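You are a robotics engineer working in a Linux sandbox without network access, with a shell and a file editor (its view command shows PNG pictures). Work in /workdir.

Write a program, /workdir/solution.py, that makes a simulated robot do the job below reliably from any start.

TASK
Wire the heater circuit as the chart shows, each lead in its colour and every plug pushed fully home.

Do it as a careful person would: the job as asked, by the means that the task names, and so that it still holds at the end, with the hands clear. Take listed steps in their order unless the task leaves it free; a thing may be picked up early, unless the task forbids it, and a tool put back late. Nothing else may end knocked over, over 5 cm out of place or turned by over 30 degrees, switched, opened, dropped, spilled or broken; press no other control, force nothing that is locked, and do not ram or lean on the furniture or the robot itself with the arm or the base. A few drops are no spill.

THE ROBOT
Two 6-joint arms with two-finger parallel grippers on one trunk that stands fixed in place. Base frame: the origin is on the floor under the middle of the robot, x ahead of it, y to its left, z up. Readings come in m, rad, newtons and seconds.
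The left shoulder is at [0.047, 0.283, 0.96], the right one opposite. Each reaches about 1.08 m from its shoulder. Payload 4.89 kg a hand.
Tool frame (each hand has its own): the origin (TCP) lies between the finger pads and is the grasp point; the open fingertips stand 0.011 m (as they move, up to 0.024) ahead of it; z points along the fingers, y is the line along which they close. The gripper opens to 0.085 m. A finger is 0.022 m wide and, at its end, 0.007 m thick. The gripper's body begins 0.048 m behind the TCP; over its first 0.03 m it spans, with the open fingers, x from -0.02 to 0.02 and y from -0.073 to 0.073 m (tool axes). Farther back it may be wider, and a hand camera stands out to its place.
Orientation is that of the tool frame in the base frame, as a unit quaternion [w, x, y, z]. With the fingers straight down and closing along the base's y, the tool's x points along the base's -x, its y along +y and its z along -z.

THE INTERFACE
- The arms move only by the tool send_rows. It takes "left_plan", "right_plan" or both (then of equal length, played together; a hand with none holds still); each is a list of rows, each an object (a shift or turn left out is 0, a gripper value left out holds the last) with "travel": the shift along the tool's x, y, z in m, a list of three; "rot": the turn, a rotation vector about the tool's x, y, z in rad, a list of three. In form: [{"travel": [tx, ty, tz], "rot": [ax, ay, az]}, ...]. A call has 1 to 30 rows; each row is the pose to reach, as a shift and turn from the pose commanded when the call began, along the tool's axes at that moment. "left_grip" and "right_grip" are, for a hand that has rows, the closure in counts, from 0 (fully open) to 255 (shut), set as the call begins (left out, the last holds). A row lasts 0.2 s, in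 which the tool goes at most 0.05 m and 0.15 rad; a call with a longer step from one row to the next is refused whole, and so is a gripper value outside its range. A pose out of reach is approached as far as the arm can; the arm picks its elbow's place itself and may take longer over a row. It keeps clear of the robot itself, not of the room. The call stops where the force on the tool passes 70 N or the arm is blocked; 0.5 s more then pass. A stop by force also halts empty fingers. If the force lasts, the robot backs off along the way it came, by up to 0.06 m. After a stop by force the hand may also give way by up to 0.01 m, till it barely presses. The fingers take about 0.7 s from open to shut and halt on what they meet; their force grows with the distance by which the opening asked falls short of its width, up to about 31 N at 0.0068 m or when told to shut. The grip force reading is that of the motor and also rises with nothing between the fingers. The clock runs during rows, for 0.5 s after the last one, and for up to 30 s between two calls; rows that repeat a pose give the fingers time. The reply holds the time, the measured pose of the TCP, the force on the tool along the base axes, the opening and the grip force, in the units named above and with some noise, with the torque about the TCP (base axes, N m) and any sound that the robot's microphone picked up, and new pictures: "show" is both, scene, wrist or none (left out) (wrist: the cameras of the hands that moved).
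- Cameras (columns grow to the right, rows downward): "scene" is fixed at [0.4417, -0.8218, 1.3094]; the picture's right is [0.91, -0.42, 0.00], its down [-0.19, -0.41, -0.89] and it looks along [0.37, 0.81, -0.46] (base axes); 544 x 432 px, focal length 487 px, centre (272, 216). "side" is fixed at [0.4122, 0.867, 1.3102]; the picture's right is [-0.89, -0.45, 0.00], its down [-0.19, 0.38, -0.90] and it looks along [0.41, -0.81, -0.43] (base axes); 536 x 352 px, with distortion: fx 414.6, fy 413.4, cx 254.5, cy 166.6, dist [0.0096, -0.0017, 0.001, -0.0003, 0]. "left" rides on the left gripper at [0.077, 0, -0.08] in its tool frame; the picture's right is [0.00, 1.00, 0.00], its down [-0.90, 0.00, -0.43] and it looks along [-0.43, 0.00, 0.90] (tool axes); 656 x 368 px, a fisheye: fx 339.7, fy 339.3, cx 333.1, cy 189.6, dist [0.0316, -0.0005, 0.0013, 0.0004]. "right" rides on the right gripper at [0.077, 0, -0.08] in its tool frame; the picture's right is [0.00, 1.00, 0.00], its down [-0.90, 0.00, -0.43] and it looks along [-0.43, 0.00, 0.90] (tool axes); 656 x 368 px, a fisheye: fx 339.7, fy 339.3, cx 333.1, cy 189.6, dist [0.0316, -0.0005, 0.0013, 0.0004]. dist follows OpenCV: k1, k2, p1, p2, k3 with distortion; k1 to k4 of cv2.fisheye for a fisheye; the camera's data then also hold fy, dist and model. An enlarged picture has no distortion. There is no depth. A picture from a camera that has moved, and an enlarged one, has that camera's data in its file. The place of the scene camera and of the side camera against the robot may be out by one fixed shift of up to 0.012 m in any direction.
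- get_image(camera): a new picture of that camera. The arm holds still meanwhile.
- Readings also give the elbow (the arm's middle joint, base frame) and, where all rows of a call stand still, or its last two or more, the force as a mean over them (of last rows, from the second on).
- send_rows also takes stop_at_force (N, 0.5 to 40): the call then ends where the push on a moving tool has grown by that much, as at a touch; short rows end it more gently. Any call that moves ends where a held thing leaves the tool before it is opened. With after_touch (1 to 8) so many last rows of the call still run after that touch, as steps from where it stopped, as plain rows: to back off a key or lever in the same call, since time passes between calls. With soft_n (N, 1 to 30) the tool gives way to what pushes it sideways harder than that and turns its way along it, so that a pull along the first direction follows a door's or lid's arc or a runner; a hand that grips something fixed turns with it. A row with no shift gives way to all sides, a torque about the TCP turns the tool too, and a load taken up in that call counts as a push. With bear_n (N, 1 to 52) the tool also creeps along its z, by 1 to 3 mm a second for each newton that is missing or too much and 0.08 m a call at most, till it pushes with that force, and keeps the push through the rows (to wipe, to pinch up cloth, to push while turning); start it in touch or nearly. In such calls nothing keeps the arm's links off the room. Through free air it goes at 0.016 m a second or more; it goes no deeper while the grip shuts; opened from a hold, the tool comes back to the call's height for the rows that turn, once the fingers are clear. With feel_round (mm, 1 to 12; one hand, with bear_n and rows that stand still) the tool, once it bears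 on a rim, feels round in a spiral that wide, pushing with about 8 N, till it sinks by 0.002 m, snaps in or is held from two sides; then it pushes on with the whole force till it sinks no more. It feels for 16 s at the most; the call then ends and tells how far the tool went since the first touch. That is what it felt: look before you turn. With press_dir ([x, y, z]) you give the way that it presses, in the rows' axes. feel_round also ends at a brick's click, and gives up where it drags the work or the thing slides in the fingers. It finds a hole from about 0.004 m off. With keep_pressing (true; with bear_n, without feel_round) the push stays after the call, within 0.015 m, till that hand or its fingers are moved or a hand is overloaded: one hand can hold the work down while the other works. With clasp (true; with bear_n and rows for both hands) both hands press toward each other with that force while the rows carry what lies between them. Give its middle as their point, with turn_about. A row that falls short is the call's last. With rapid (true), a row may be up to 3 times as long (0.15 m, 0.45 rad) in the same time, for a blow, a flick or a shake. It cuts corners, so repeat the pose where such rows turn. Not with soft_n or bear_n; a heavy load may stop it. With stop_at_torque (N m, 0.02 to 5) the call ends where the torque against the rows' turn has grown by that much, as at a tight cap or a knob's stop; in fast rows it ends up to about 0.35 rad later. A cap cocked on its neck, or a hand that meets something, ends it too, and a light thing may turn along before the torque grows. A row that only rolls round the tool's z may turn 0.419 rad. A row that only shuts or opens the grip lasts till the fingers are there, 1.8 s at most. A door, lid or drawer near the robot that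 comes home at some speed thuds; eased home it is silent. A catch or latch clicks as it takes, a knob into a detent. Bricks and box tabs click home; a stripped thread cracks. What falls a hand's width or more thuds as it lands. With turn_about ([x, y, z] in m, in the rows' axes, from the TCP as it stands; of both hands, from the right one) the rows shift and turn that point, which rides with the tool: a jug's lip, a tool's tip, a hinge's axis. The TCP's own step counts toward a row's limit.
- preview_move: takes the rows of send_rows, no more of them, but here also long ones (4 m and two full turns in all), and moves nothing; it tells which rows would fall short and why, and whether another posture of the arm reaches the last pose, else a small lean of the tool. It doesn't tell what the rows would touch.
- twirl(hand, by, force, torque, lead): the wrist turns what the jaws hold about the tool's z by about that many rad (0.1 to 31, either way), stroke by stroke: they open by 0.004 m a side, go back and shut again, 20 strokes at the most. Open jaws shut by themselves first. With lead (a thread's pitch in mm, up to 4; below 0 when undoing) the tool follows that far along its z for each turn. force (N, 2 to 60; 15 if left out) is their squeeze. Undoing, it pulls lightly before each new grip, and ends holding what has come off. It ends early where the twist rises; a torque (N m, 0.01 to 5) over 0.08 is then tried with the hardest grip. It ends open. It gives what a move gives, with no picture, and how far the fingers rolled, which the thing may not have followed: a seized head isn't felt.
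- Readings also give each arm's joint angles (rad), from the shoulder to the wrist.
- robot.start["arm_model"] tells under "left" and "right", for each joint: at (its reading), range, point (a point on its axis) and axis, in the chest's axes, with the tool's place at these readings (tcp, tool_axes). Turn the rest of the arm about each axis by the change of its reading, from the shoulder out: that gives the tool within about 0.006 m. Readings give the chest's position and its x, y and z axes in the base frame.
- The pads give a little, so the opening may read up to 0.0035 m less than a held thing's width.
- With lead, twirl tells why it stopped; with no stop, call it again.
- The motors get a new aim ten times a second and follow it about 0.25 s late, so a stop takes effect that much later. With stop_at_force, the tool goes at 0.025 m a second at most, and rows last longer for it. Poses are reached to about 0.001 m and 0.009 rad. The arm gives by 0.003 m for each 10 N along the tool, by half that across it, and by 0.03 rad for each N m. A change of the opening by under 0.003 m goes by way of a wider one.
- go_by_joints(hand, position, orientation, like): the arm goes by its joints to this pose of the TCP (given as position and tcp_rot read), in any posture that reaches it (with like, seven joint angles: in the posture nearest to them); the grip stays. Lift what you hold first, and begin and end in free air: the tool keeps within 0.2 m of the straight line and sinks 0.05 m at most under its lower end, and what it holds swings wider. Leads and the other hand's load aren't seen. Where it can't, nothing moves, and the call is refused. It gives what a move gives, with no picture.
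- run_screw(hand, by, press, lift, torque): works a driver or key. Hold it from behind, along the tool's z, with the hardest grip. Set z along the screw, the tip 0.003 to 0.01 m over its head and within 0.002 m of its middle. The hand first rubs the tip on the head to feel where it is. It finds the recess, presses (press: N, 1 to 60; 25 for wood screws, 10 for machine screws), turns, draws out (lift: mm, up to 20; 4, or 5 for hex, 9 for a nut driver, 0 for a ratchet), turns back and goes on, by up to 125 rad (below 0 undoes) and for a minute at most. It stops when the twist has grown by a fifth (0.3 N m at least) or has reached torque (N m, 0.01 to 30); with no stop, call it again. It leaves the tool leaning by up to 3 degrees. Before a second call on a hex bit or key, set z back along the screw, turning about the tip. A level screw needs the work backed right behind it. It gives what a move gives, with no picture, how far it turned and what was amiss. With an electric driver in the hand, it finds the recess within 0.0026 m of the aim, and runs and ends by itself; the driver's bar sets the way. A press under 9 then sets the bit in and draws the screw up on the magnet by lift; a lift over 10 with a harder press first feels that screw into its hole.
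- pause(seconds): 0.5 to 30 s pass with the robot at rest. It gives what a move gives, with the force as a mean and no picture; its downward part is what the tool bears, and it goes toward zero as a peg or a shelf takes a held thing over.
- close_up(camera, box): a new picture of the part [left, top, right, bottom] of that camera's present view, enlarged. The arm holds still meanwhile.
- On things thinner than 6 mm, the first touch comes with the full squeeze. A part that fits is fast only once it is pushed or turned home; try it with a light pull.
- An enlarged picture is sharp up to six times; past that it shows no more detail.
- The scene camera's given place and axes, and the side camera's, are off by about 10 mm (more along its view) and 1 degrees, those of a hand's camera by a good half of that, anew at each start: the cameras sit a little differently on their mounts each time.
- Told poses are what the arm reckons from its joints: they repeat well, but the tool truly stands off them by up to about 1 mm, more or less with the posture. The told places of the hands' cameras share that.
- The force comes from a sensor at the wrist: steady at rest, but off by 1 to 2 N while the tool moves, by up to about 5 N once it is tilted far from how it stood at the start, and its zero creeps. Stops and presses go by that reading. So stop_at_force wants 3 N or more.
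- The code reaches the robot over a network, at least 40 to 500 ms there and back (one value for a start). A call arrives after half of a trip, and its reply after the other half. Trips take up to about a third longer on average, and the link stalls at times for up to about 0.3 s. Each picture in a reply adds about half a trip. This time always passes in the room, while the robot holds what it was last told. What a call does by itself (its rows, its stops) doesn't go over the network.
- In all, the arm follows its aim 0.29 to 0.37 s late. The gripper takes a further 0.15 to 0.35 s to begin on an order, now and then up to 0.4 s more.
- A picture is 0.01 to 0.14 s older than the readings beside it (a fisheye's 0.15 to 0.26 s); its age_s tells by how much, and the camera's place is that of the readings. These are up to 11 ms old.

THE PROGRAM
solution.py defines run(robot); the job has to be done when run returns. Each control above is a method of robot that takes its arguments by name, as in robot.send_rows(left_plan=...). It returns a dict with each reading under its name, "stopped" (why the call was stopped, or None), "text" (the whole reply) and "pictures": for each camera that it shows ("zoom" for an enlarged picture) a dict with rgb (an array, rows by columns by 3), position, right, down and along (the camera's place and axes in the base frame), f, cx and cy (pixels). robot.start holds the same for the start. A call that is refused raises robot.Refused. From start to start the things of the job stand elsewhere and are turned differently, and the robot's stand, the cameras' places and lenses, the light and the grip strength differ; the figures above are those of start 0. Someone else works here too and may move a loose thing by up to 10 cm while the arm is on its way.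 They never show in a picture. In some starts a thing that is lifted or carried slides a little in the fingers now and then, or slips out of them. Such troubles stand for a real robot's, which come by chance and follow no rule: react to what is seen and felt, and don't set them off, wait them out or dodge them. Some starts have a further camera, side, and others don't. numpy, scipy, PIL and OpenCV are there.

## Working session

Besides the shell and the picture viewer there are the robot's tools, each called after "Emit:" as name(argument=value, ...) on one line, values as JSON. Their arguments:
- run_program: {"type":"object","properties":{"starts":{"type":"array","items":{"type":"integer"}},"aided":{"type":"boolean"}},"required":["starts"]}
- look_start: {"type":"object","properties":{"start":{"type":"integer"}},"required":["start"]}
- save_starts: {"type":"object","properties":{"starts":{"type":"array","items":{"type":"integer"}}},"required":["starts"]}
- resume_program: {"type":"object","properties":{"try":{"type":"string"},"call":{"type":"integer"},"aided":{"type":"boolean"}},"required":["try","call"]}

Start 0 reads:
time: 0.0
left_position: [0.5875, 0.2334, 1.0913]
left_tcp_rot: [0.0, 0.0, 1.0, 0.0]
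left_force: [0.0, 0.0, 0.0]
left_ft_torque: [0.0, 0.0, 0.0]
left_opening: 0.0852
left_grasp_force: 0.1
left_joint angles: [0.098, 0.127, 0.0, 1.566, 1.695, 1.571, 0.098]
left_elbow: [0.113, 0.408, 1.3821]
right_position: [0.5097, -0.2328, 1.0897]
right_tcp_rot: [0.0, 0.0, 1.0, 0.0]
right_force: [0.0, 0.0, 0.0]
right_ft_torque: [0.0, 0.0, 0.0]
right_opening: 0.0852
right_grasp_force: 0.0
right_joint angles: [0.115, -0.047, 0.0, 1.752, 1.707, 1.571, 0.117]
right_elbow: [0.0389, -0.4149, 1.3849]
chest position: [-0.0001, 0.0, 0.9603]
chest axes: [[1.0, -0.0004, 0.0], [0.0004, 1.0, 0.0], [0.0, 0.0, 1.0]]
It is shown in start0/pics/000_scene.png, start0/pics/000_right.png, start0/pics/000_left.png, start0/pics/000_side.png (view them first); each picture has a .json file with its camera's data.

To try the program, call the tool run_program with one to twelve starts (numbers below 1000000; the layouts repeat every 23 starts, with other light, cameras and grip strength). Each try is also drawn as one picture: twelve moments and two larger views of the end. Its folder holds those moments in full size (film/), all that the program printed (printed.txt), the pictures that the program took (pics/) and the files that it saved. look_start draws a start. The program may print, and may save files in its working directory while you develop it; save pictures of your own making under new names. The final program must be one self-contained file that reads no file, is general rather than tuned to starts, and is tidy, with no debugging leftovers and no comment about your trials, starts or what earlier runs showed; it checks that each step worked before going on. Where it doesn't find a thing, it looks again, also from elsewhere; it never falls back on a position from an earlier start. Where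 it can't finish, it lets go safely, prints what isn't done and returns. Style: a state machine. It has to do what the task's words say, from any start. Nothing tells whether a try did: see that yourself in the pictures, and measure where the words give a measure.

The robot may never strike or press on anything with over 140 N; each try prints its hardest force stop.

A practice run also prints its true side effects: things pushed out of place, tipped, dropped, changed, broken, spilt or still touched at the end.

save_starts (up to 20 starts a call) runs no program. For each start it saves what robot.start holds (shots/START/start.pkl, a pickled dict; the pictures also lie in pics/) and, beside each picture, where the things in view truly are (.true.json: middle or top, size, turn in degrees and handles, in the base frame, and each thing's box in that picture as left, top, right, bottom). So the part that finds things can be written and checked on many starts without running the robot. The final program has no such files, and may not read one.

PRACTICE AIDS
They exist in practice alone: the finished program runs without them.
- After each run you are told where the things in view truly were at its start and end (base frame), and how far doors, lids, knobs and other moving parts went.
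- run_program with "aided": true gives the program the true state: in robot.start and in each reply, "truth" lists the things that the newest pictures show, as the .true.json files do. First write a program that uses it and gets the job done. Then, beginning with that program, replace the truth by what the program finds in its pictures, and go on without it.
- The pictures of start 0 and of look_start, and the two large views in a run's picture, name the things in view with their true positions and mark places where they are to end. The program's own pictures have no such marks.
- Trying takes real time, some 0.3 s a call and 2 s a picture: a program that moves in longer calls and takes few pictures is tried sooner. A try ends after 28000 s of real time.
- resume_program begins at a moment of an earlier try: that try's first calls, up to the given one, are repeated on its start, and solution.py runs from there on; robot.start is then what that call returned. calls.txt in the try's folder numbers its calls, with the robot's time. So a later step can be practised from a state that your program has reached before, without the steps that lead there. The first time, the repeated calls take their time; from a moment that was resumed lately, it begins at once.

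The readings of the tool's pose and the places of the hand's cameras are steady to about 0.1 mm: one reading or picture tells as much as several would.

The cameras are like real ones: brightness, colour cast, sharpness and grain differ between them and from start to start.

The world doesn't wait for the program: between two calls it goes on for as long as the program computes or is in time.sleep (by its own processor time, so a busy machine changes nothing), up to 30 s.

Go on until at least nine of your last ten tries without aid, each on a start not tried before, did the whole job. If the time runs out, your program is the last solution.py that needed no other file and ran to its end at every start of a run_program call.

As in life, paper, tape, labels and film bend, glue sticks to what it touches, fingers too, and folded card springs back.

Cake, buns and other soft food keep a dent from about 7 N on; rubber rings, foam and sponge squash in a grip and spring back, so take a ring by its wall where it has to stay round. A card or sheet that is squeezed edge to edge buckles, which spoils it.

```bash
cd /workdir; ls -laR . | head -50; cat start0/pics/*.json; nproc; free -g; python3 -c "import cv2, scipy, numpy; print(cv2.__version__, scipy.__version__, numpy.__version__)"; pip list 2>/dev/null
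```

```text
.:
total 16
drwxr-xr-x  4 agent agent 4096 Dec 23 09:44 .
drwxr-xr-x 22 root  root  4096 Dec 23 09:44 ..
drwxr-xr-x  2 agent agent 4096 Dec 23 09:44 pics
drwxr-xr-x  3 agent agent 4096 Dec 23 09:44 start0

./pics:
total 8
drwxr-xr-x 2 agent agent 4096 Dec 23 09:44 .
drwxr-xr-x 4 agent agent 4096 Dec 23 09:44 ..

./start0:
total 12
drwxr-xr-x 3 agent agent 4096 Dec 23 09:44 .
drwxr-xr-x 4 agent agent 4096 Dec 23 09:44 ..
drwxr-xr-x 2 agent agent 4096 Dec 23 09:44 pics

./start0/pics:
total 1336
drwxr-xr-x 2 agent agent   4096 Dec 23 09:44 .
drwxr-xr-x 3 agent agent   4096 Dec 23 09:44 ..
-rw-r--r-- 1 agent agent    273 Jan  1  1970 000_left.json
-rw-r--r-- 1 agent agent 373820 Jan  1  1970 000_left.png
-rw-r--r-- 1 agent agent    272 Jan  1  1970 000_right.json
-rw-r--r-- 1 agent agent 313863 Jan  1  1970 000_right.png
-rw-r--r-- 1 agent agent    198 Jan  1  1970 000_scene.json
-rw-r--r-- 1 agent agent 378999 Jan  1  1970 000_scene.png
-rw-r--r-- 1 agent agent    275 Jan  1  1970 000_side.json
-rw-r--r-- 1 agent agent 268353 Jan  1  1970 000_side.png
{"position": [0.5095, 0.2337, 1.1716], "right": [0.0007, 1.0, -0.0009], "down": [0.9034, -0.0003, 0.4286], "along": [0.4286, -0.0011, -0.9034], "f": 339.7, "cx": 333.1, "cy": 189.6, "fy": 339.3, "dist": [0.0316, -0.0005, 0.0013, 0.0004], "model": "fisheye", "age_s": 0.211}{"position": [0.4336, -0.2326, 1.17], "right": [0.0013, 1.0, -0.0002], "down": [0.9032, -0.0011, 0.4292], "along": [0.4292, -0.0007, -0.9032], "f": 339.7, "cx": 333.1, "cy": 189.6, "fy": 339.3, "dist": [0.0316, -0.0005, 0.0013, 0.0004], "model": "fisheye", "age_s": 0.187}{"position": [0.4417, -0.8218, 1.3094], "right": [0.907, -0.4211, 0.0], "down": [-0.1925, -0.4146, -0.8894], "along": [0.3745, 0.8067, -0.4571], "f": 486.6, "cx": 272.0, "cy": 216.0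, "age_s": 0.023}{"position": [0.4122, 0.867, 1.3102], "right": [-0.8912, -0.4536, 0.0], "down": [-0.1935, 0.3803, -0.9044], "along": [0.4102, -0.806, -0.4267], "f": 414.6, "cx": 254.5, "cy": 166.6, "fy": 413.4, "dist": [0.0096, -0.0017, 0.001, -0.0003, 0], "model": "radial", "age_s": 0.038}2
               total        used        free      shared  buff/cache   available
Mem:               3           0           3           0           0           3
Swap:              0           0           0
4.12.0 1.16.1 2.3.5
```

View /workdir/start0/pics/000_scene.png

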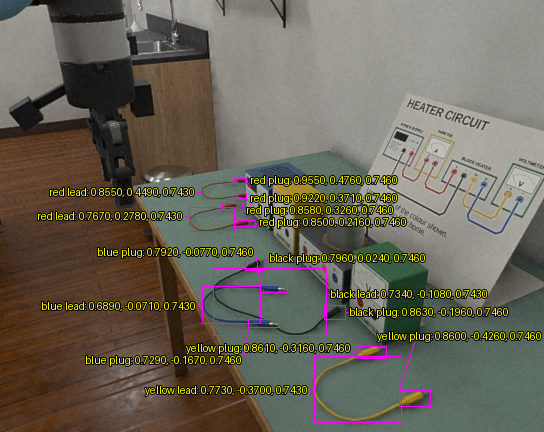

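View /workdir/start0/pics/000_right.png

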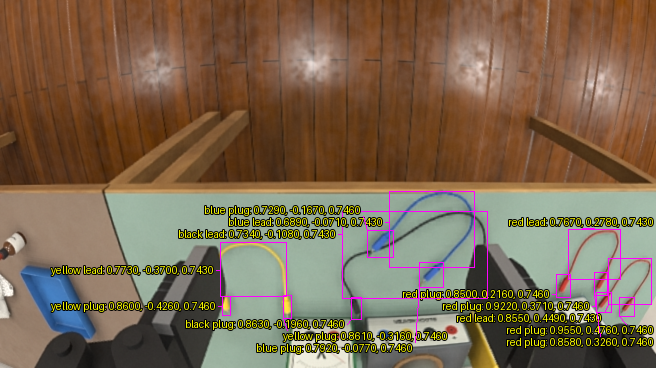

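View /workdir/start0/pics/000_left.png

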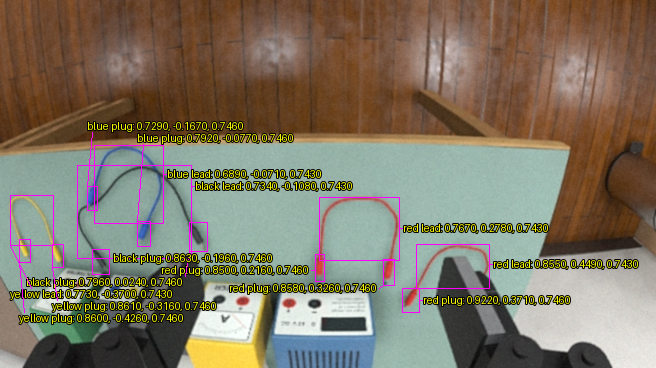

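View /workdir/start0/pics/000_side.png

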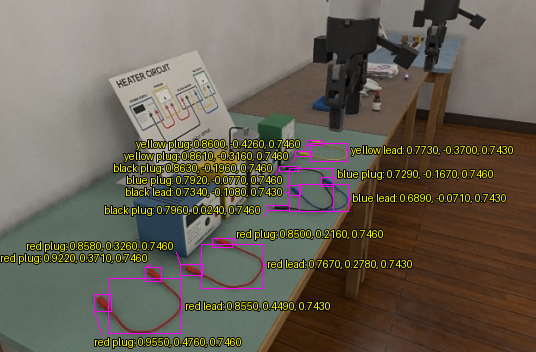

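Emit:
save_starts(starts=[0,1,2,3,4,5,6,7,8,9,10,11])

```text
shots/0: start.pkl, pics/000_scene.true.json, pics/000_right.true.json, pics/000_left.true.json, pics/000_side.true.json
shots/1: start.pkl, pics/000_scene.true.json, pics/000_right.true.json, pics/000_left.true.json, pics/000_side.true.json
shots/2: start.pkl, pics/000_scene.true.json, pics/000_right.true.json, pics/000_left.true.json, pics/000_side.true.json
shots/3: start.pkl, pics/000_scene.true.json, pics/000_right.true.json, pics/000_left.true.json, pics/000_side.true.json
shots/4: start.pkl, pics/000_scene.true.json, pics/000_right.true.json, pics/000_left.true.json, pics/000_side.true.json
shots/5: start.pkl, pics/000_scene.true.json, pics/000_right.true.json, pics/000_left.true.json, pics/000_side.true.json
shots/6: start.pkl, pics/000_scene.true.json, pics/000_right.true.json, pics/000_left.true.json, pics/000_side.true.json
shots/7: start.pkl, pics/000_scene.true.json, pics/000_right.true.json, pics/000_left.true.json, pics/000_side.true.json
shots/8: start.pkl, pics/000_scene.true.json, pics/000_right.true.json, pics/000_left.true.json, pics/000_side.true.json
shots/9: start.pkl, pics/000_scene.true.json, pics/000_right.true.json, pics/000_left.true.json, pics/000_side.true.json
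shots/10: start.pkl, pics/000_scene.true.json, pics/000_right.true.json, pics/000_left.true.json, pics/000_side.true.json
shots/11: start.pkl, pics/000_scene.true.json, pics/000_right.true.json, pics/000_left.true.json, pics/000_side.true.json
```

```bash
cd /workdir; ls -la shots/0 shots/0/pics; cat shots/0/pics/000_scene.true.json; echo; python3 -c "
import pickle
d=pickle.load(open('shots/0/start.pkl','rb'))
for k,v in d.items():
    if k=='pictures':
        for c,p in v.items(): print(c,{a:(b if a!='rgb' else b.shape) for a,b in p.items()})
    else: print(k,':',v)
"
```

```text
shots/0:
total 2676
drwxr-xr-x  3 agent agent    4096 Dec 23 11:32 .
drwxr-xr-x 14 agent agent    4096 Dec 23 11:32 ..
drwxr-xr-x  2 agent agent    4096 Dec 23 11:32 pics
-rw-r--r--  1 agent agent 2724823 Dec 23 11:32 start.pkl

shots/0/pics:
total 1328
drwxr-xr-x 2 agent agent   4096 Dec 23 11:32 .
drwxr-xr-x 3 agent agent   4096 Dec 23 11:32 ..
-rw-r--r-- 1 agent agent    273 Jan  1  1970 000_left.json
-rw-r--r-- 1 agent agent 373966 Jan  1  1970 000_left.png
-rw-r--r-- 1 agent agent   2748 Jan  1  1970 000_left.true.json
-rw-r--r-- 1 agent agent    272 Jan  1  1970 000_right.json
-rw-r--r-- 1 agent agent 306432 Jan  1  1970 000_right.png
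-rw-r--r-- 1 agent agent   2759 Jan  1  1970 000_right.true.json
-rw-r--r-- 1 agent agent    198 Jan  1  1970 000_scene.json
-rw-r--r-- 1 agent agent 375328 Jan  1  1970 000_scene.png
-rw-r--r-- 1 agent agent   2788 Jan  1  1970 000_scene.true.json
-rw-r--r-- 1 agent agent    275 Jan  1  1970 000_side.json
-rw-r--r-- 1 agent agent 255759 Jan  1  1970 000_side.png
-rw-r--r-- 1 agent agent   2787 Jan  1  1970 000_side.true.json
{"time_s": 0.0, "things": [{"name": "red lead", "centre": [0.855, 0.449, 0.743], "corners": [[0.897, 0.378, 0.746], [0.93, 0.483, 0.746], [0.839, 0.494, 0.742], [0.817, 0.417, 0.742]], "top_z": 0.746, "box": [201, 181, 237, 199]}, {"name": "red plug", "centre": [0.955, 0.476, 0.746], "size": [0.011, 0.011, 0.056], "yaw": -107.0, "tilt": 90, "foot_top_z": [0.74, 0.751], "box": [234, 178, 246, 183]}, {"name": "red plug", "centre": [0.922, 0.371, 0.746], "size": [0.011, 0.011, 0.056], "yaw": -107.0, "tilt": 90, "foot_top_z": [0.74, 0.751], "box": [237, 193, 246, 198]}, {"name": "red lead", "centre": [0.767, 0.278, 0.743], "corners": [[0.824, 0.218, 0.746], [0.832, 0.328, 0.746], [0.748, 0.324, 0.742], [0.737, 0.239, 0.742]], "top_z": 0.746, "box": [189, 207, 234, 231]}, {"name": "red plug", "centre": [0.858, 0.326, 0.746], "size": [0.011, 0.011, 0.056], "yaw": -95.0, "tilt": 90, "foot_top_z": [0.74, 0.751], "box": [222, 203, 242, 209]}, {"name": "red plug", "centre": [0.85, 0.216, 0.746], "size": [0.011, 0.011, 0.056], "yaw": -95.0, "tilt": 90, "foot_top_z": [0.74, 0.751], "box": [234, 220, 255, 226]}, {"name": "black lead", "centre": [0.734, -0.108, 0.743], "corners": [[0.769, -0.216, 0.742], [0.838, -0.204, 0.746], [0.771, 0.016, 0.746], [0.682, -0.024, 0.746]], "top_z": 0.746, "box": [213, 268, 326, 335]}, {"name": "black plug", "centre": [0.796, 0.024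, 0.746], "size": [0.011, 0.011, 0.056], "yaw": -73.0, "tilt": 90, "foot_top_z": [0.74, 0.751], "box": [245, 259, 265, 270]}, {"name": "black plug", "centre": [0.863, -0.196, 0.746], "size": [0.011, 0.011, 0.056], "yaw": -73.0, "tilt": 90, "foot_top_z": [0.74, 0.751], "box": [324, 305, 345, 319]}, {"name": "yellow lead", "centre": [0.773, -0.37, 0.743], "corners": [[0.748, -0.41, 0.742], [0.834, -0.426, 0.746], [0.835, -0.316, 0.746], [0.741, -0.335, 0.742]], "top_z": 0.746, "box": [314, 356, 401, 422]}, {"name": "yellow plug", "centre": [0.861, -0.316, 0.746], "size": [0.011, 0.011, 0.056], "yaw": -91.0, "tilt": 90, "foot_top_z": [0.74, 0.751], "box": [357, 346, 386, 358]}, {"name": "yellow plug", "centre": [0.86, -0.426, 0.746], "size": [0.011, 0.011, 0.056], "yaw": -90.0, "tilt": 90, "foot_top_z": [0.74, 0.751], "box": [399, 390, 430, 406]}, {"name": "blue lead", "centre": [0.689, -0.071, 0.743], "corners": [[0.707, -0.152, 0.746], [0.771, -0.062, 0.746], [0.691, -0.023, 0.742], [0.645, -0.082, 0.742]], "top_z": 0.746, "box": [202, 286, 260, 323]}, {"name": "blue plug", "centre": [0.792, -0.077, 0.746], "size": [0.011, 0.011, 0.056], "yaw": -125.0, "tilt": 90, "foot_top_z": [0.74, 0.751], "box": [260, 285, 287, 292]}, {"name": "blue plug", "centre": [0.729, -0.167, 0.746], "size": [0.011, 0.011, 0.056], "yaw": -125.0, "tilt": 90, "foot_top_z": [0.74, 0.751], "box": [248, 319, 279, 327]}]}
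stopped : None
text : time: 0.0
left_position: [0.5875, 0.2334, 1.0913]
left_tcp_rot: [0.0, 0.0, 1.0, 0.0]
left_force: [0.0, 0.0, 0.0]
left_ft_torque: [0.0, 0.0, 0.0]
left_opening: 0.0852
left_grasp_force: 0.1
left_joint angles: [0.098, 0.127, 0.0, 1.566, 1.695, 1.571, 0.098]
left_elbow: [0.113, 0.408, 1.3821]
right_position: [0.5097, -0.2328, 1.0897]
right_tcp_rot: [0.0, 0.0, 1.0, 0.0]
right_force: [0.0, 0.0, 0.0]
right_ft_torque: [0.0, 0.0, 0.0]
right_opening: 0.0852
right_grasp_force: 0.0
right_joint angles: [0.115, -0.047, 0.0, 1.752, 1.707, 1.571, 0.117]
right_elbow: [0.0389, -0.4149, 1.3849]
chest position: [-0.0001, 0.0, 0.9603]
chest axes: [[1.0, -0.0004, 0.0], [0.0004, 1.0, 0.0], [0.0, 0.0, 1.0]]
time : 0.0
left_position : [0.5875, 0.2334, 1.0913]
left_tcp_rot : [0.0, 0.0, 1.0, 0.0]
left_force : [0.0, 0.0, 0.0]
left_ft_torque : [0.0, 0.0, 0.0]
left_opening : 0.0852
left_grasp_force : 0.1
left_joint angles : [0.098, 0.127, 0.0, 1.566, 1.695, 1.571, 0.098]
left_elbow : [0.113, 0.408, 1.3821]
right_position : [0.5097, -0.2328, 1.0897]
right_tcp_rot : [0.0, 0.0, 1.0, 0.0]
right_force : [0.0, 0.0, 0.0]
right_ft_torque : [0.0, 0.0, 0.0]
right_opening : 0.0852
right_grasp_force : 0.0
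right_joint angles : [0.115, -0.047, 0.0, 1.752, 1.707, 1.571, 0.117]
right_elbow : [0.0389, -0.4149, 1.3849]
chest position : [-0.0001, 0.0, 0.9603]
chest axes : [[1.0, -0.0004, 0.0], [0.0004, 1.0, 0.0], [0.0, 0.0, 1.0]]
scene {'position': array([ 0.4417, -0.8218,  1.3094]), 'right': array([ 0.907 , -0.4211,  0.    ]), 'down': array([-0.1925, -0.4146, -0.8894]), 'along': array([ 0.3745,  0.8067, -0.4571]), 'f': 486.6, 'cx': 272.0, 'cy': 216.0, 'age_s': 0.023, 'rgb': (432, 544, 3)}
right {'position': array([ 0.4336, -0.2326,  1.17  ]), 'right': array([ 1.3e-03,  1.0e+00, -2.0e-04]), 'down': array([ 0.9032, -0.0011,  0.4292]), 'along': array([ 4.292e-01, -7.000e-04, -9.032e-01]), 'f': 339.7, 'cx': 333.1, 'cy': 189.6, 'fy': 339.3, 'dist': array([ 0.0316, -0.0005,  0.0013,  0.0004]), 'model': 'fisheye', 'age_s': 0.187, 'rgb': (368, 656, 3)}
left {'position': array([0.5095, 0.2337, 1.1716]), 'right': array([ 7.e-04,  1.e+00, -9.e-04]), 'down': array([ 9.034e-01, -3.000e-04,  4.286e-01]), 'along': array([ 0.4286, -0.0011, -0.9034]), 'f': 339.7, 'cx': 333.1, 'cy': 189.6, 'fy': 339.3, 'dist': array([ 0.0316, -0.0005,  0.0013,  0.0004]), 'model': 'fisheye', 'age_s': 0.211, 'rgb': (368, 656, 3)}
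side {'position': array([0.4122, 0.867 , 1.3102]), 'right': array([-0.8912, -0.4536,  0.    ]), 'down': array([-0.1935,  0.3803, -0.9044]), 'along': array([ 0.4102, -0.806 , -0.4267]), 'f': 414.6, 'cx': 254.5, 'cy': 166.6, 'fy': 413.4, 'dist': array([ 0.0096, -0.0017,  0.001 , -0.0003,  0.    ]), 'model': 'radial', 'age_s': 0.038, 'rgb': (352, 536, 3)}
arm_model : {'left': {'at': [0.09774, 0.12741, 0.0, 1.56626, 1.69384, 1.5708, 0.09756], 'range': [[-2.96706, 2.96706], [-1.65806, 1.95477], [0.0, 0.0], [0.03491, 2.86234], [-1.15192, 4.76475], [-2.96706, 2.96706], [-3.05433, 3.05433]], 'point': [[0.06, 0.42, 0.0], [0.0465, 0.2827, 0.0], [0.0465, 0.2827, 0.0], [0.1131, 0.4078, 0.4216], [0.5003, 0.3698, 0.3735], [0.4879, 0.2434, 0.3735], [0.5874, 0.2337, 0.2735]], 'axis': [[0.0, 0.0, -1.0], [0.0976, 0.9952, 0.0], [0.0, 0.0, 0.0], [0.0976, 0.9952, 0.0], [-0.0976, -0.9952, 0.0], [0.9952, -0.0976, 0.0001], [-0.0001, 0.0, 1.0]], 'slides': [False, False, False, False, False, False, False], 'tcp': [0.5874, 0.2336, 0.1314], 'tool_axes': [[-1.0, 0.0001, -0.0001], [0.0001, 1.0, 0.0], [0.0001, 0.0, -1.0]]}, 'right': {'at': [0.11589, -0.0473, 0.0, 1.75301, 1.70623, 1.57027, 0.11641], 'range': [[-2.96706, 2.96706], [-1.65806, 1.95477], [0.0, 0.0], [0.03491, 2.86234], [-1.15192, 4.76475], [-2.96706, 2.96706], [-3.05433, 3.05433]], 'point': [[0.06, -0.42, 0.0], [0.044, -0.2829, 0.0], [0.044, -0.2829, 0.0], [0.0393, -0.4154, 0.4245], [0.4251, -0.3704, 0.3718], [0.4104, -0.2443, 0.3718], [0.5098, -0.2327, 0.2718]], 'axis': [[0.0, 0.0, 1.0], [-0.1157, 0.9933, 0.0], [0.0, 0.0, 0.0], [-0.1157, 0.9933, 0.0], [0.1157, -0.9933, 0.0], [-0.9933, -0.1157, -0.0005], [0.0005, 0.0005, -1.0]], 'slides': [False, False, False, False, False, False, False], 'tcp': [0.5098, -0.2326, 0.1298], 'tool_axes': [[-1.0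, 0.0004, -0.0005], [0.0004, 1.0, 0.0005], [0.0005, 0.0005, -1.0]]}}
```

Emit:
save_starts(starts=[12,13,14,15,16,17,18,19,20,21,22])

```text
shots/12: start.pkl, pics/000_scene.true.json, pics/000_right.true.json, pics/000_left.true.json, pics/000_side.true.json
shots/13: start.pkl, pics/000_scene.true.json, pics/000_right.true.json, pics/000_left.true.json, pics/000_side.true.json
shots/14: start.pkl, pics/000_scene.true.json, pics/000_right.true.json, pics/000_left.true.json, pics/000_side.true.json
shots/15: start.pkl, pics/000_scene.true.json, pics/000_right.true.json, pics/000_left.true.json, pics/000_side.true.json
shots/16: start.pkl, pics/000_scene.true.json, pics/000_right.true.json, pics/000_left.true.json, pics/000_side.true.json
shots/17: start.pkl, pics/000_scene.true.json, pics/000_right.true.json, pics/000_left.true.json, pics/000_side.true.json
shots/18: start.pkl, pics/000_scene.true.json, pics/000_right.true.json, pics/000_left.true.json, pics/000_side.true.json
shots/19: start.pkl, pics/000_scene.true.json, pics/000_right.true.json, pics/000_left.true.json, pics/000_side.true.json
shots/20: start.pkl, pics/000_scene.true.json, pics/000_right.true.json, pics/000_left.true.json, pics/000_side.true.json
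shots/21: start.pkl, pics/000_scene.true.json, pics/000_right.true.json, pics/000_left.true.json, pics/000_side.true.json
shots/22: start.pkl, pics/000_scene.true.json, pics/000_right.true.json, pics/000_left.true.json, pics/000_side.true.json
```

```bash
cd /workdir; mkdir -p view; cat > montage.py <<'E'
import sys, cv2, numpy as np
def montage(ims, cols):
    h=max(i.shape[0] for i in ims); w=max(i.shape[1] for i in ims)
    rows=(len(ims)+cols-1)//cols
    out=np.zeros((rows*h,cols*w,3),np.uint8)
    for k,i in enumerate(ims):
        out[(k//cols)*h:(k//cols)*h+i.shape[0],(k%cols)*w:(k%cols)*w+i.shape[1]]=i
    return out
if __name__=='__main__':
    out=sys.argv[1]; cols=int(sys.argv[2])
    ims=[]
    for f in sys.argv[3:]:
        i=cv2.imread(f); cv2.putText(i,f[-28:],(3,14),0,0.45,(0,255,255),1); ims.append(i)
    cv2.imwrite(out,montage(ims,cols))
E
python3 montage.py view/a.png 3 shots/{0,1,2,3,4,5,6,7,8}/pics/000_scene.png;  python3 montage.py view/b.png 3 shots/{9,10,11,12,13,14,15,16,17}/pics/000_scene.png
```

```text
(no output)
```

View /workdir/view/a.png

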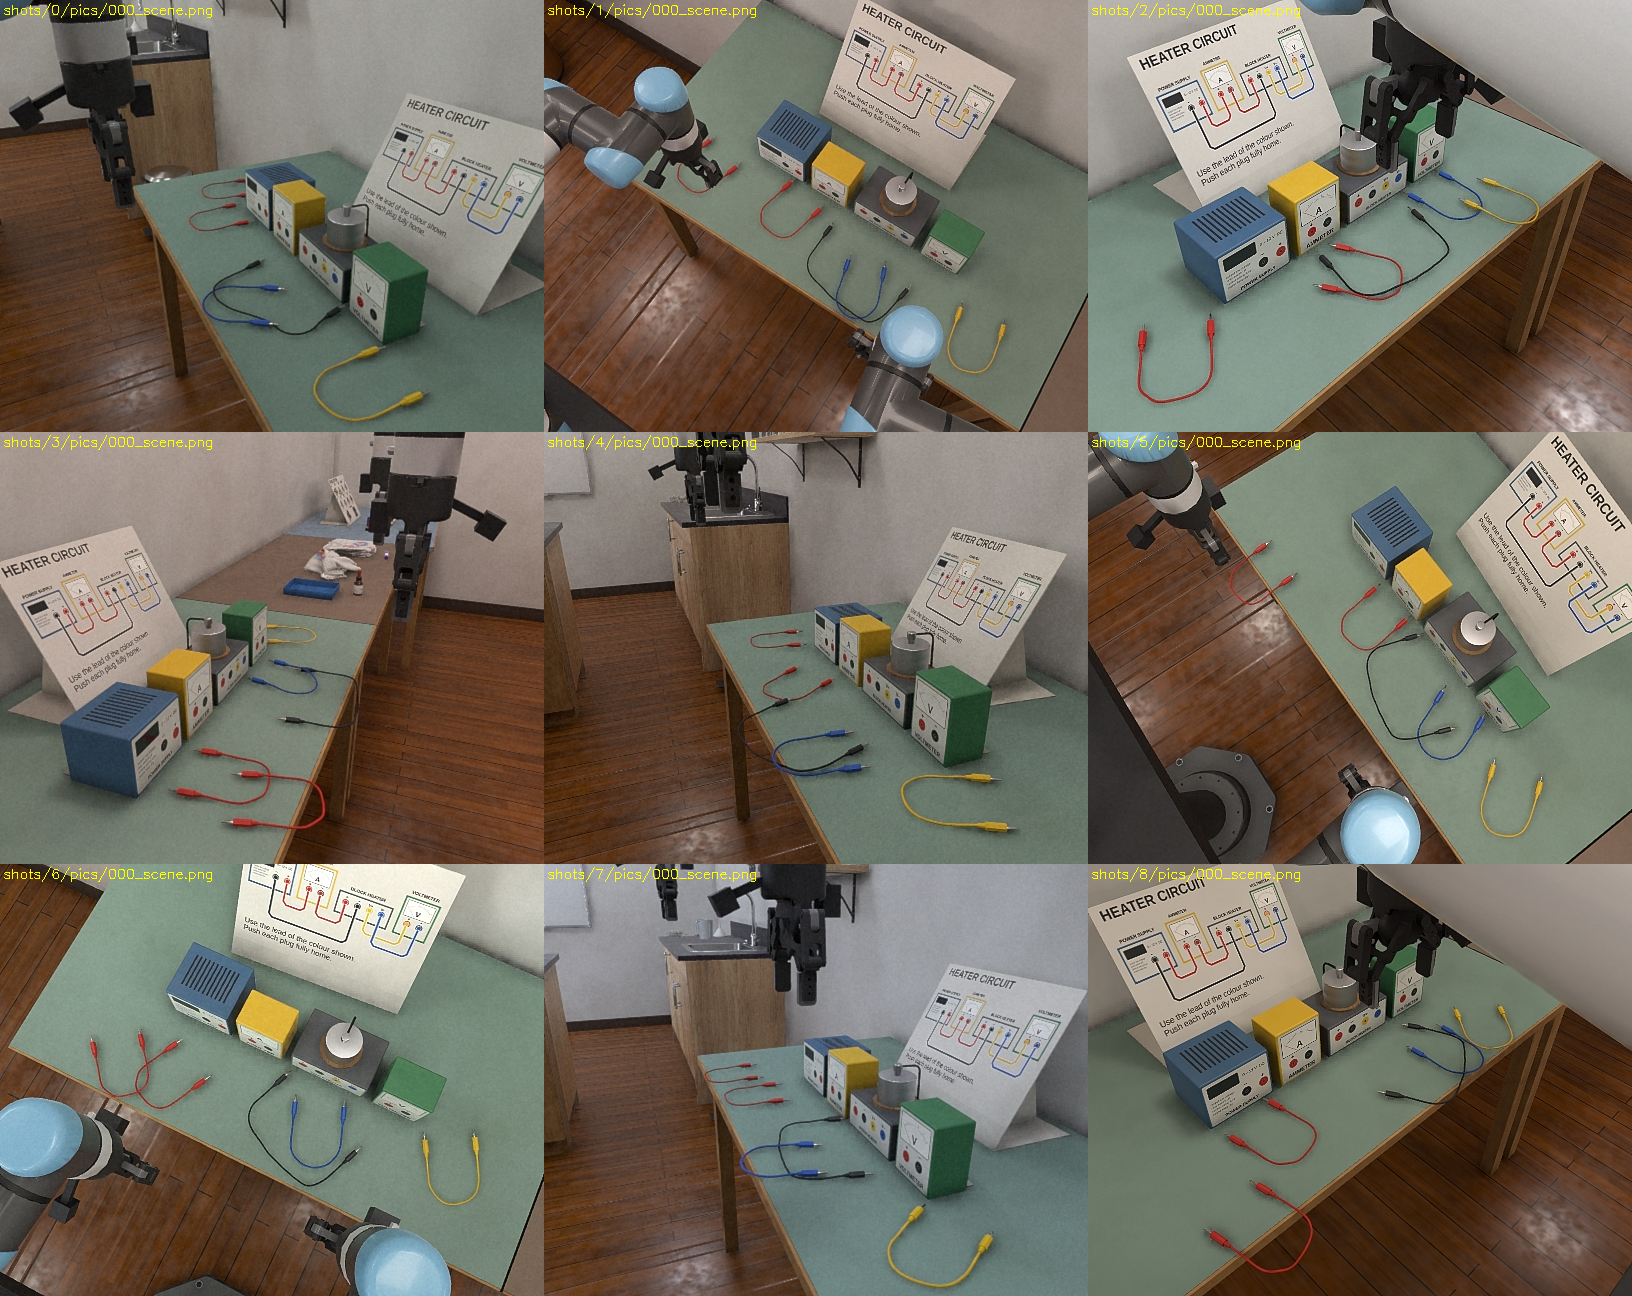

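View /workdir/view/b.png

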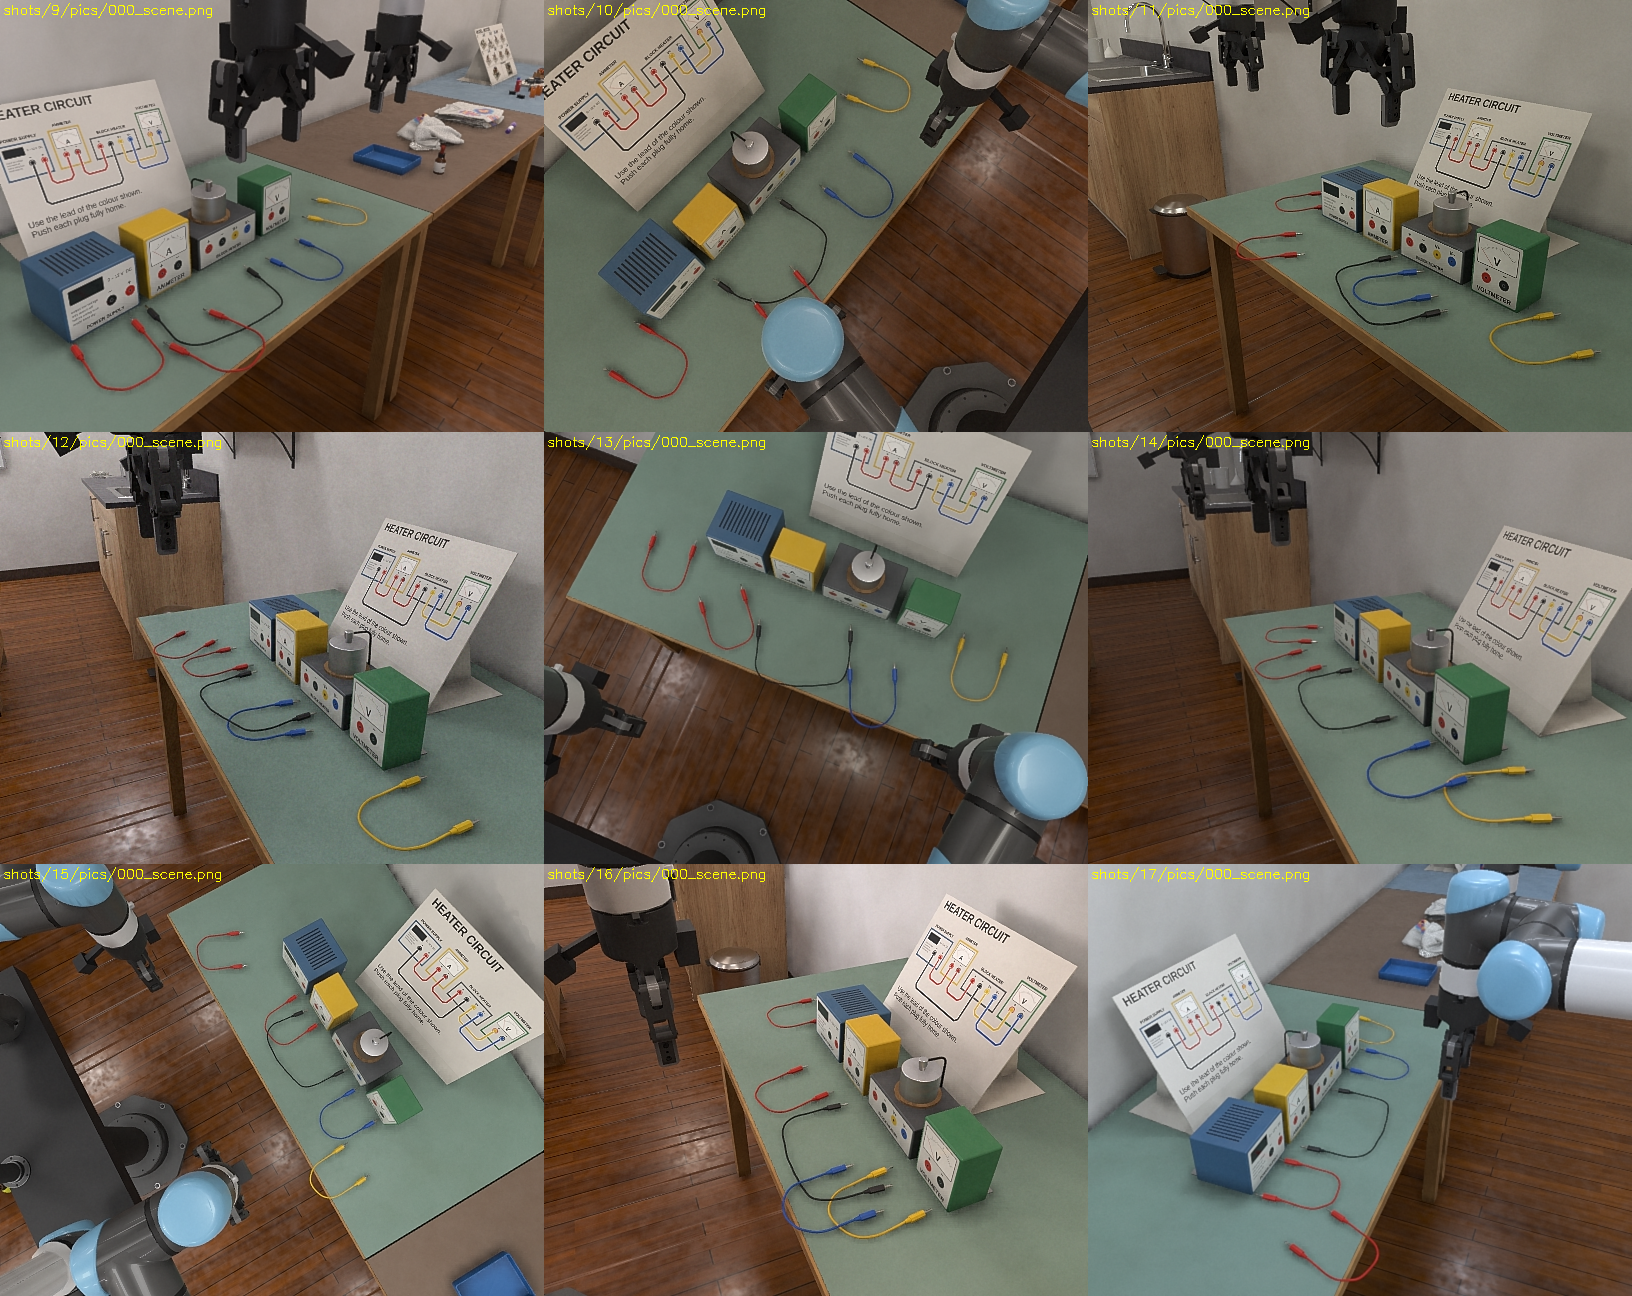

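```bash
cd /workdir; python3 -c "
import json,pickle,glob,numpy as np
for s in range(23):
    T={}
    for f in glob.glob(f'shots/{s}/pics/*.true.json'):
        for t in json.load(open(f))['things']:
            T[(t['name'],tuple(t['centre']))]=t
    d=pickle.load(open(f'shots/{s}/start.pkl','rb'))
    print(s,d['chest position'],d['left_position'],d['right_position'],[ (c,p['rgb'].shape[:2],p['f'],p.get('model')) for c,p in d['pictures'].items() if c!='right'])
    print('   ',' '.join(f\"{k[0][:3]}({k[1][0]:.3f},{k[1][1]:.3f},{k[1][2]:.3f},{t['yaw']+90:.0f},{t['tilt']})\" for k,t in sorted(T.items(),key=lambda a:-a[0][1][1]) if 'plug' in k[0]), set(k[0] for k in T if 'plug' not in k[0] and 'lead' not in k[0]))
"
python3 montage.py view/a.png 3 shots/{1,2,3,4,5,6,7,8,9,10,11,12}/pics/000_left.png
```

```text
0 [-0.0001, 0.0, 0.9603] [0.5875, 0.2334, 1.0913] [0.5097, -0.2328, 1.0897] [('scene', (432, 544), 486.6, None), ('left', (368, 656), 339.7, 'fisheye'), ('side', (352, 536), 414.6, 'radial')]
    red(0.955,0.476,0.746,-17,90) red(0.922,0.371,0.746,-17,90) red(0.858,0.326,0.746,-5,90) red(0.850,0.216,0.746,-5,90) bla(0.796,0.024,0.746,17,90) blu(0.792,-0.077,0.746,-35,90) blu(0.729,-0.167,0.746,-35,90) bla(0.863,-0.196,0.746,17,90) yel(0.861,-0.316,0.746,-1,90) yel(0.860,-0.426,0.746,0,90) set()
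1 [0.0, 0.0, 0.96] [0.6427, 0.3011, 1.1128] [0.5181, -0.2136, 1.1557] [('scene', (432, 544), 593.5, None), ('left', (368, 656), 339.7, 'fisheye'), ('side', (352, 536), 367.4, 'radial')]
    red(0.843,0.488,0.746,-13,90) red(0.818,0.381,0.746,-13,90) red(0.862,0.233,0.746,-12,90) red(0.840,0.125,0.746,-12,90) bla(0.814,0.074,0.746,-1,90) blu(0.763,-0.015,0.746,14,90) blu(0.795,-0.103,0.746,21,90) bla(0.778,-0.173,0.746,-9,90) yel(0.811,-0.309,0.746,10,90) yel(0.831,-0.418,0.746,10,90) set()
2 [0.0001, -0.0002, 0.96] [0.5234, 0.1995, 1.178] [0.6121, -0.3489, 1.1649] [('scene', (432, 544), 569.1, None), ('left', (368, 656), 339.7, 'fisheye'), ('side', (352, 536), 492.9, 'radial')]
    red(0.875,0.437,0.746,-33,90) red(0.815,0.345,0.746,-33,90) red(0.741,0.147,0.746,30,90) bla(0.797,0.103,0.746,-9,90) red(0.801,0.057,0.746,28,90) bla(0.764,-0.124,0.746,-11,90) blu(0.805,-0.163,0.746,2,90) yel(0.705,-0.229,0.746,6,89) blu(0.810,-0.273,0.746,1,90) yel(0.724,-0.322,0.746,14,90) set()
3 [0.0001, -0.0001, 0.96] [0.5278, 0.1891, 1.0878] [0.6133, -0.2349, 1.0844] [('scene', (432, 544), 481.0, None), ('left', (368, 656), 339.7, 'fisheye'), ('side', (352, 536), 492.9, 'radial')]
    red(0.715,0.292,0.746,16,90) red(0.825,0.263,0.746,7,90) red(0.746,0.186,0.746,16,89) red(0.838,0.153,0.746,7,90) bla(0.727,0.000,0.746,8,90) blu(0.852,-0.133,0.746,-9,90) bla(0.761,-0.227,0.746,9,90) blu(0.835,-0.241,0.746,-9,90) yel(0.895,-0.358,0.746,23,90) yel(0.938,-0.459,0.746,23,90) set()
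4 [-0.0001, 0.0, 0.96] [0.6031, 0.3456, 1.1008] [0.5486, -0.2646, 1.1851] [('scene', (432, 544), 472.1, None), ('left', (368, 656), 339.7, 'fisheye'), ('side', (352, 536), 355.1, 'radial')]
    red(0.871,0.471,0.746,-14,90) red(0.844,0.365,0.746,-14,90) red(0.778,0.207,0.746,29,90) red(0.832,0.112,0.746,29,90) bla(0.707,0.057,0.746,19,90) blu(0.768,-0.101,0.746,-10,90) bla(0.776,-0.160,0.746,18,90) blu(0.748,-0.209,0.746,-11,90) yel(0.928,-0.310,0.746,-29,90) yel(0.875,-0.406,0.746,-29,90) set()
5 [0.0, 0.0001, 0.96] [0.5328, 0.2756, 1.1239] [0.5055, -0.2411, 1.1135] [('scene', (432, 544), 493.1, None), ('left', (368, 656), 339.7, 'fisheye'), ('side', (352, 536), 492.9, 'radial')]
    red(0.639,0.401,0.746,2,92) red(0.644,0.291,0.746,3,90) red(0.796,0.147,0.746,7,90) red(0.809,0.038,0.746,7,90) bla(0.808,-0.005,0.746,-19,90) blu(0.775,-0.155,0.746,20,90) bla(0.737,-0.227,0.746,-21,88) blu(0.814,-0.258,0.746,21,90) yel(0.769,-0.356,0.746,35,90) yel(0.832,-0.447,0.746,35,90) set()
6 [0.0001, -0.0002, 0.96] [0.5089, 0.236, 1.1168] [0.5465, -0.1256, 1.1537] [('scene', (432, 544), 521.7, None), ('left', (368, 656), 339.7, 'fisheye'), ('side', (352, 536), 381.9, 'radial')]
    red(0.678,0.524,0.746,41,90) red(0.743,0.434,0.746,41,88) red(0.762,0.359,0.746,-27,90) red(0.712,0.261,0.746,-27,90) bla(0.801,0.100,0.746,-22,90) blu(0.755,0.048,0.746,19,90) blu(0.792,-0.056,0.746,19,90) bla(0.714,-0.113,0.746,-22,90) yel(0.804,-0.247,0.746,29,90) yel(0.857,-0.344,0.746,29,90) set()
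7 [-0.0, 0.0, 0.96] [0.5106, 0.2319, 1.1769] [0.6086, -0.2526, 1.1046] [('scene', (432, 544), 466.8, None), ('left', (368, 656), 339.7, 'fisheye'), ('side', (352, 536), 492.9, 'radial')]
    red(0.715,0.495,0.746,-4,90) red(0.708,0.385,0.746,-4,90) red(0.740,0.321,0.746,-7,90) red(0.727,0.212,0.746,-7,90) bla(0.817,0.069,0.746,-13,90) blu(0.717,-0.020,0.746,-17,88) blu(0.686,-0.122,0.746,-15,89) bla(0.764,-0.155,0.746,-13,90) yel(0.802,-0.286,0.746,31,90) yel(0.859,-0.381,0.746,31,90) set()
8 [0.0, -0.0001, 0.9601] [0.5202, 0.2085, 1.1642] [0.587, -0.2003, 1.0846] [('scene', (432, 544), 515.9, None), ('left', (368, 656), 339.7, 'fisheye'), ('side', (352, 536), 492.9, 'radial')]
    red(0.639,0.465,0.746,13,92) red(0.665,0.358,0.746,13,90) red(0.785,0.331,0.746,13,90) red(0.809,0.224,0.746,13,90) bla(0.668,0.035,0.746,31,90) blu(0.720,-0.102,0.746,4,90) bla(0.786,-0.162,0.746,31,90) blu(0.725,-0.212,0.746,2,90) yel(0.744,-0.277,0.746,-37,90) yel(0.678,-0.365,0.746,-37,90) set()
9 [-0.0, -0.0, 0.96] [0.5038, 0.2465, 1.1613] [0.5794, -0.1925, 1.1088] [('scene', (432, 544), 520.2, None), ('left', (368, 656), 339.7, 'fisheye'), ('side', (352, 536), 404.4, 'radial')]
    red(0.813,0.353,0.746,-11,90) red(0.793,0.245,0.746,-10,90) red(0.695,0.239,0.746,10,90) bla(0.799,0.205,0.746,-11,90) red(0.712,0.130,0.746,9,88) bla(0.755,-0.021,0.746,-11,90) blu(0.744,-0.084,0.746,2,90) blu(0.747,-0.194,0.746,2,90) yel(0.804,-0.305,0.746,23,90) yel(0.846,-0.406,0.746,23,90) set()
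10 [-0.0, -0.0003, 0.9602] [0.5365, 0.1626, 1.0996] [0.5858, -0.2508, 1.1354] [('scene', (432, 544), 522.8, None), ('left', (368, 656), 339.7, 'fisheye'), ('side', (352, 536), 380.2, 'radial')]
    red(0.836,0.438,0.746,10,90) red(0.855,0.330,0.746,10,90) bla(0.785,0.159,0.746,4,90) red(0.693,0.147,0.746,-11,90) red(0.672,0.039,0.746,-11,90) bla(0.801,-0.070,0.746,4,90) blu(0.739,-0.156,0.746,0,90) blu(0.740,-0.266,0.746,0,90) yel(0.849,-0.381,0.746,15,90) yel(0.878,-0.487,0.746,15,90) set()
11 [-0.0, -0.0, 0.9601] [0.6224, 0.3095, 1.1156] [0.5234, -0.1998, 1.1462] [('scene', (432, 544), 506.9, None), ('left', (368, 656), 339.7, 'fisheye'), ('side', (352, 536), 383.7, 'radial')]
    red(0.923,0.485,0.746,-26,90) red(0.875,0.386,0.746,-26,90) red(0.709,0.293,0.746,-32,90) red(0.650,0.200,0.746,-32,90) bla(0.799,0.050,0.746,-19,90) blu(0.797,-0.030,0.746,-32,90) blu(0.747,-0.116,0.746,-26,90) bla(0.721,-0.164,0.746,-21,90) yel(0.869,-0.302,0.746,-26,90) yel(0.820,-0.401,0.746,-26,90) set()
12 [0.0002, -0.0001, 0.9599] [0.6506, 0.3241, 1.1015] [0.5055, -0.2415, 1.1599] [('scene', (432, 544), 490.7, None), ('left', (368, 656), 339.7, 'fisheye'), ('side', (352, 536), 422.5, 'radial')]
    red(0.682,0.460,0.746,30,90) red(0.738,0.365,0.746,30,90) red(0.760,0.306,0.746,2,90) red(0.764,0.196,0.746,2,90) bla(0.758,0.159,0.746,5,90) blu(0.789,0.002,0.746,-9,90) bla(0.797,-0.059,0.746,4,90) blu(0.762,-0.105,0.746,-11,90) yel(0.867,-0.305,0.746,2,90) yel(0.870,-0.414,0.746,2,90) set()
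13 [-0.0, -0.0001, 0.96] [0.4574, 0.1243, 1.182] [0.5782, -0.3806, 1.1671] [('scene', (432, 544), 470.2, None), ('left', (368, 656), 339.7, 'fisheye'), ('side', (352, 536), 439.3, 'radial')]
    red(0.865,0.414,0.746,8,90) red(0.879,0.305,0.746,8,90) red(0.748,0.219,0.746,40,90) red(0.818,0.134,0.746,40,90) bla(0.746,0.060,0.746,19,90) bla(0.819,-0.158,0.746,19,90) blu(0.728,-0.191,0.746,22,90) blu(0.769,-0.293,0.746,22,90) yel(0.904,-0.422,0.746,2,90) yel(0.907,-0.532,0.746,2,90) set()
14 [-0.0, -0.0001, 0.96] [0.5166, 0.2171, 1.1135] [0.5505, -0.2588, 1.1484] [('scene', (432, 544), 485.4, None), ('left', (368, 656), 339.7, 'fisheye'), ('side', (352, 536), 492.9, 'radial')]
    red(0.820,0.408,0.746,-28,90) red(0.769,0.310,0.746,-28,90) red(0.723,0.255,0.746,7,90) red(0.737,0.146,0.746,7,90) bla(0.798,0.103,0.746,-4,90) bla(0.781,-0.127,0.746,-4,90) blu(0.807,-0.233,0.746,0,90) blu(0.808,-0.344,0.746,0,89) yel(0.911,-0.361,0.746,-22,90) yel(0.870,-0.463,0.746,-22,90) set()
15 [-0.0001, -0.0001, 0.96] [0.5413, 0.1462, 1.171] [0.4802, -0.2889, 1.17] [('scene', (432, 544), 384.5, None), ('left', (368, 656), 339.7, 'fisheye'), ('side', (352, 536), 376.3, 'radial')]
    red(0.801,0.336,0.746,-24,90) red(0.757,0.235,0.746,-24,90) red(0.852,0.062,0.746,5,90) bla(0.845,0.010,0.746,-8,90) red(0.861,-0.048,0.746,5,90) bla(0.858,-0.209,0.746,-3,90) blu(0.856,-0.275,0.746,0,90) blu(0.857,-0.386,0.746,0,90) yel(0.742,-0.402,0.746,4,90) yel(0.750,-0.512,0.746,4,90) set()
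16 [0.0002, 0.0001, 0.9601] [0.5778, 0.2409, 1.1436] [0.498, -0.2573, 1.1406] [('scene', (432, 544), 497.8, None), ('left', (368, 656), 339.7, 'fisheye'), ('side', (352, 536), 470.5, 'radial')]
    red(0.925,0.398,0.746,-4,90) red(0.918,0.288,0.746,-4,90) red(0.789,0.109,0.746,10,90) red(0.808,0.001,0.746,10,90) bla(0.819,-0.042,0.746,-4,90) blu(0.758,-0.205,0.746,2,89) yel(0.824,-0.239,0.746,5,90) bla(0.803,-0.272,0.746,-4,89) blu(0.762,-0.316,0.746,1,88) yel(0.839,-0.348,0.746,6,90) set()
17 [-0.0001, 0.0001, 0.96] [0.5145, 0.222, 1.1042] [0.5614, -0.3129, 1.0859] [('scene', (432, 544), 593.5, None), ('left', (368, 656), 339.7, 'fisheye'), ('side', (352, 536), 407.7, 'radial')]
    red(0.747,0.344,0.746,-20,90) red(0.856,0.245,0.746,3,90) red(0.709,0.241,0.746,-20,90) red(0.862,0.136,0.746,3,90) bla(0.835,0.079,0.746,5,90) bla(0.856,-0.150,0.746,5,90) blu(0.862,-0.247,0.746,-1,90) blu(0.859,-0.357,0.746,-1,90) yel(0.964,-0.420,0.746,-11,90) yel(0.943,-0.528,0.746,-11,90) set()
18 [-0.0001, -0.0, 0.96] [0.6137, 0.2715, 1.0886] [0.5286, -0.1857, 1.1127] [('scene', (432, 544), 527.4, None), ('left', (368, 656), 339.7, 'fisheye'), ('side', (352, 536), 412.0, 'radial')]
    red(0.717,0.323,0.746,19,90) red(0.753,0.219,0.746,19,90) red(0.795,0.173,0.746,-9,90) red(0.777,0.064,0.746,-9,90) bla(0.703,0.024,0.746,17,90) blu(0.681,-0.037,0.746,22,90) blu(0.721,-0.139,0.746,22,90) bla(0.761,-0.198,0.746,14,90) yel(0.787,-0.365,0.746,6,90) yel(0.797,-0.474,0.746,6,90) set()
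19 [-0.0, 0.0, 0.9599] [0.5351, 0.1668, 1.1463] [0.5144, -0.2224, 1.1816] [('scene', (432, 544), 517.1, None), ('left', (368, 656), 339.7, 'fisheye'), ('side', (352, 536), 492.9, 'radial')]
    red(0.941,0.413,0.746,-26,90) red(0.893,0.314,0.746,-26,90) red(0.861,0.135,0.746,-11,90) red(0.840,0.027,0.746,-11,90) bla(0.787,-0.040,0.746,1,90) blu(0.798,-0.138,0.746,-10,90) blu(0.763,-0.234,0.746,-3,90) bla(0.763,-0.262,0.746,2,90) yel(0.858,-0.274,0.746,-7,90) yel(0.844,-0.384,0.746,-7,90) set()
20 [0.0001, 0.0001, 0.9599] [0.511, 0.23, 1.1514] [0.6476, -0.2641, 1.0946] [('scene', (432, 544), 403.0, None), ('left', (368, 656), 339.7, 'fisheye'), ('side', (352, 536), 360.3, 'radial')]
    red(0.851,0.474,0.746,7,90) red(0.864,0.365,0.746,7,90) red(0.722,0.310,0.746,29,90) red(0.775,0.214,0.746,29,90) bla(0.825,0.087,0.746,4,90) blu(0.852,-0.107,0.746,1,90) bla(0.840,-0.143,0.746,4,90) blu(0.854,-0.217,0.746,1,90) yel(0.834,-0.268,0.746,20,90) yel(0.872,-0.372,0.746,20,90) set()
21 [-0.0, -0.0, 0.96] [0.5718, 0.3484, 1.1525] [0.5823, -0.2355, 1.1027] [('scene', (432, 544), 480.6, None), ('left', (368, 656), 339.7, 'fisheye'), ('side', (352, 536), 492.9, 'radial')]
    red(0.741,0.368,0.746,-13,90) red(0.699,0.317,0.746,4,90) red(0.717,0.261,0.746,-13,90) bla(0.783,0.223,0.746,4,90) red(0.706,0.206,0.746,5,90) bla(0.800,-0.006,0.746,4,90) blu(0.739,-0.045,0.746,15,90) blu(0.768,-0.151,0.746,15,90) yel(0.690,-0.171,0.746,15,89) yel(0.717,-0.279,0.746,14,90) set()
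22 [-0.0, -0.0001, 0.96] [0.5707, 0.1607, 1.0904] [0.4935, -0.2647, 1.1762] [('scene', (432, 544), 497.8, None), ('left', (368, 656), 339.7, 'fisheye'), ('side', (352, 536), 396.9, 'radial')]
    red(0.887,0.380,0.746,18,90) red(0.922,0.276,0.746,18,90) red(0.864,0.099,0.746,-5,90) bla(0.833,0.055,0.746,-17,90) red(0.856,-0.011,0.746,-5,90) bla(0.767,-0.166,0.746,-17,90) blu(0.830,-0.215,0.746,-5,90) yel(0.774,-0.278,0.746,19,88) blu(0.820,-0.325,0.746,-5,90) yel(0.812,-0.384,0.746,19,90) set()
```

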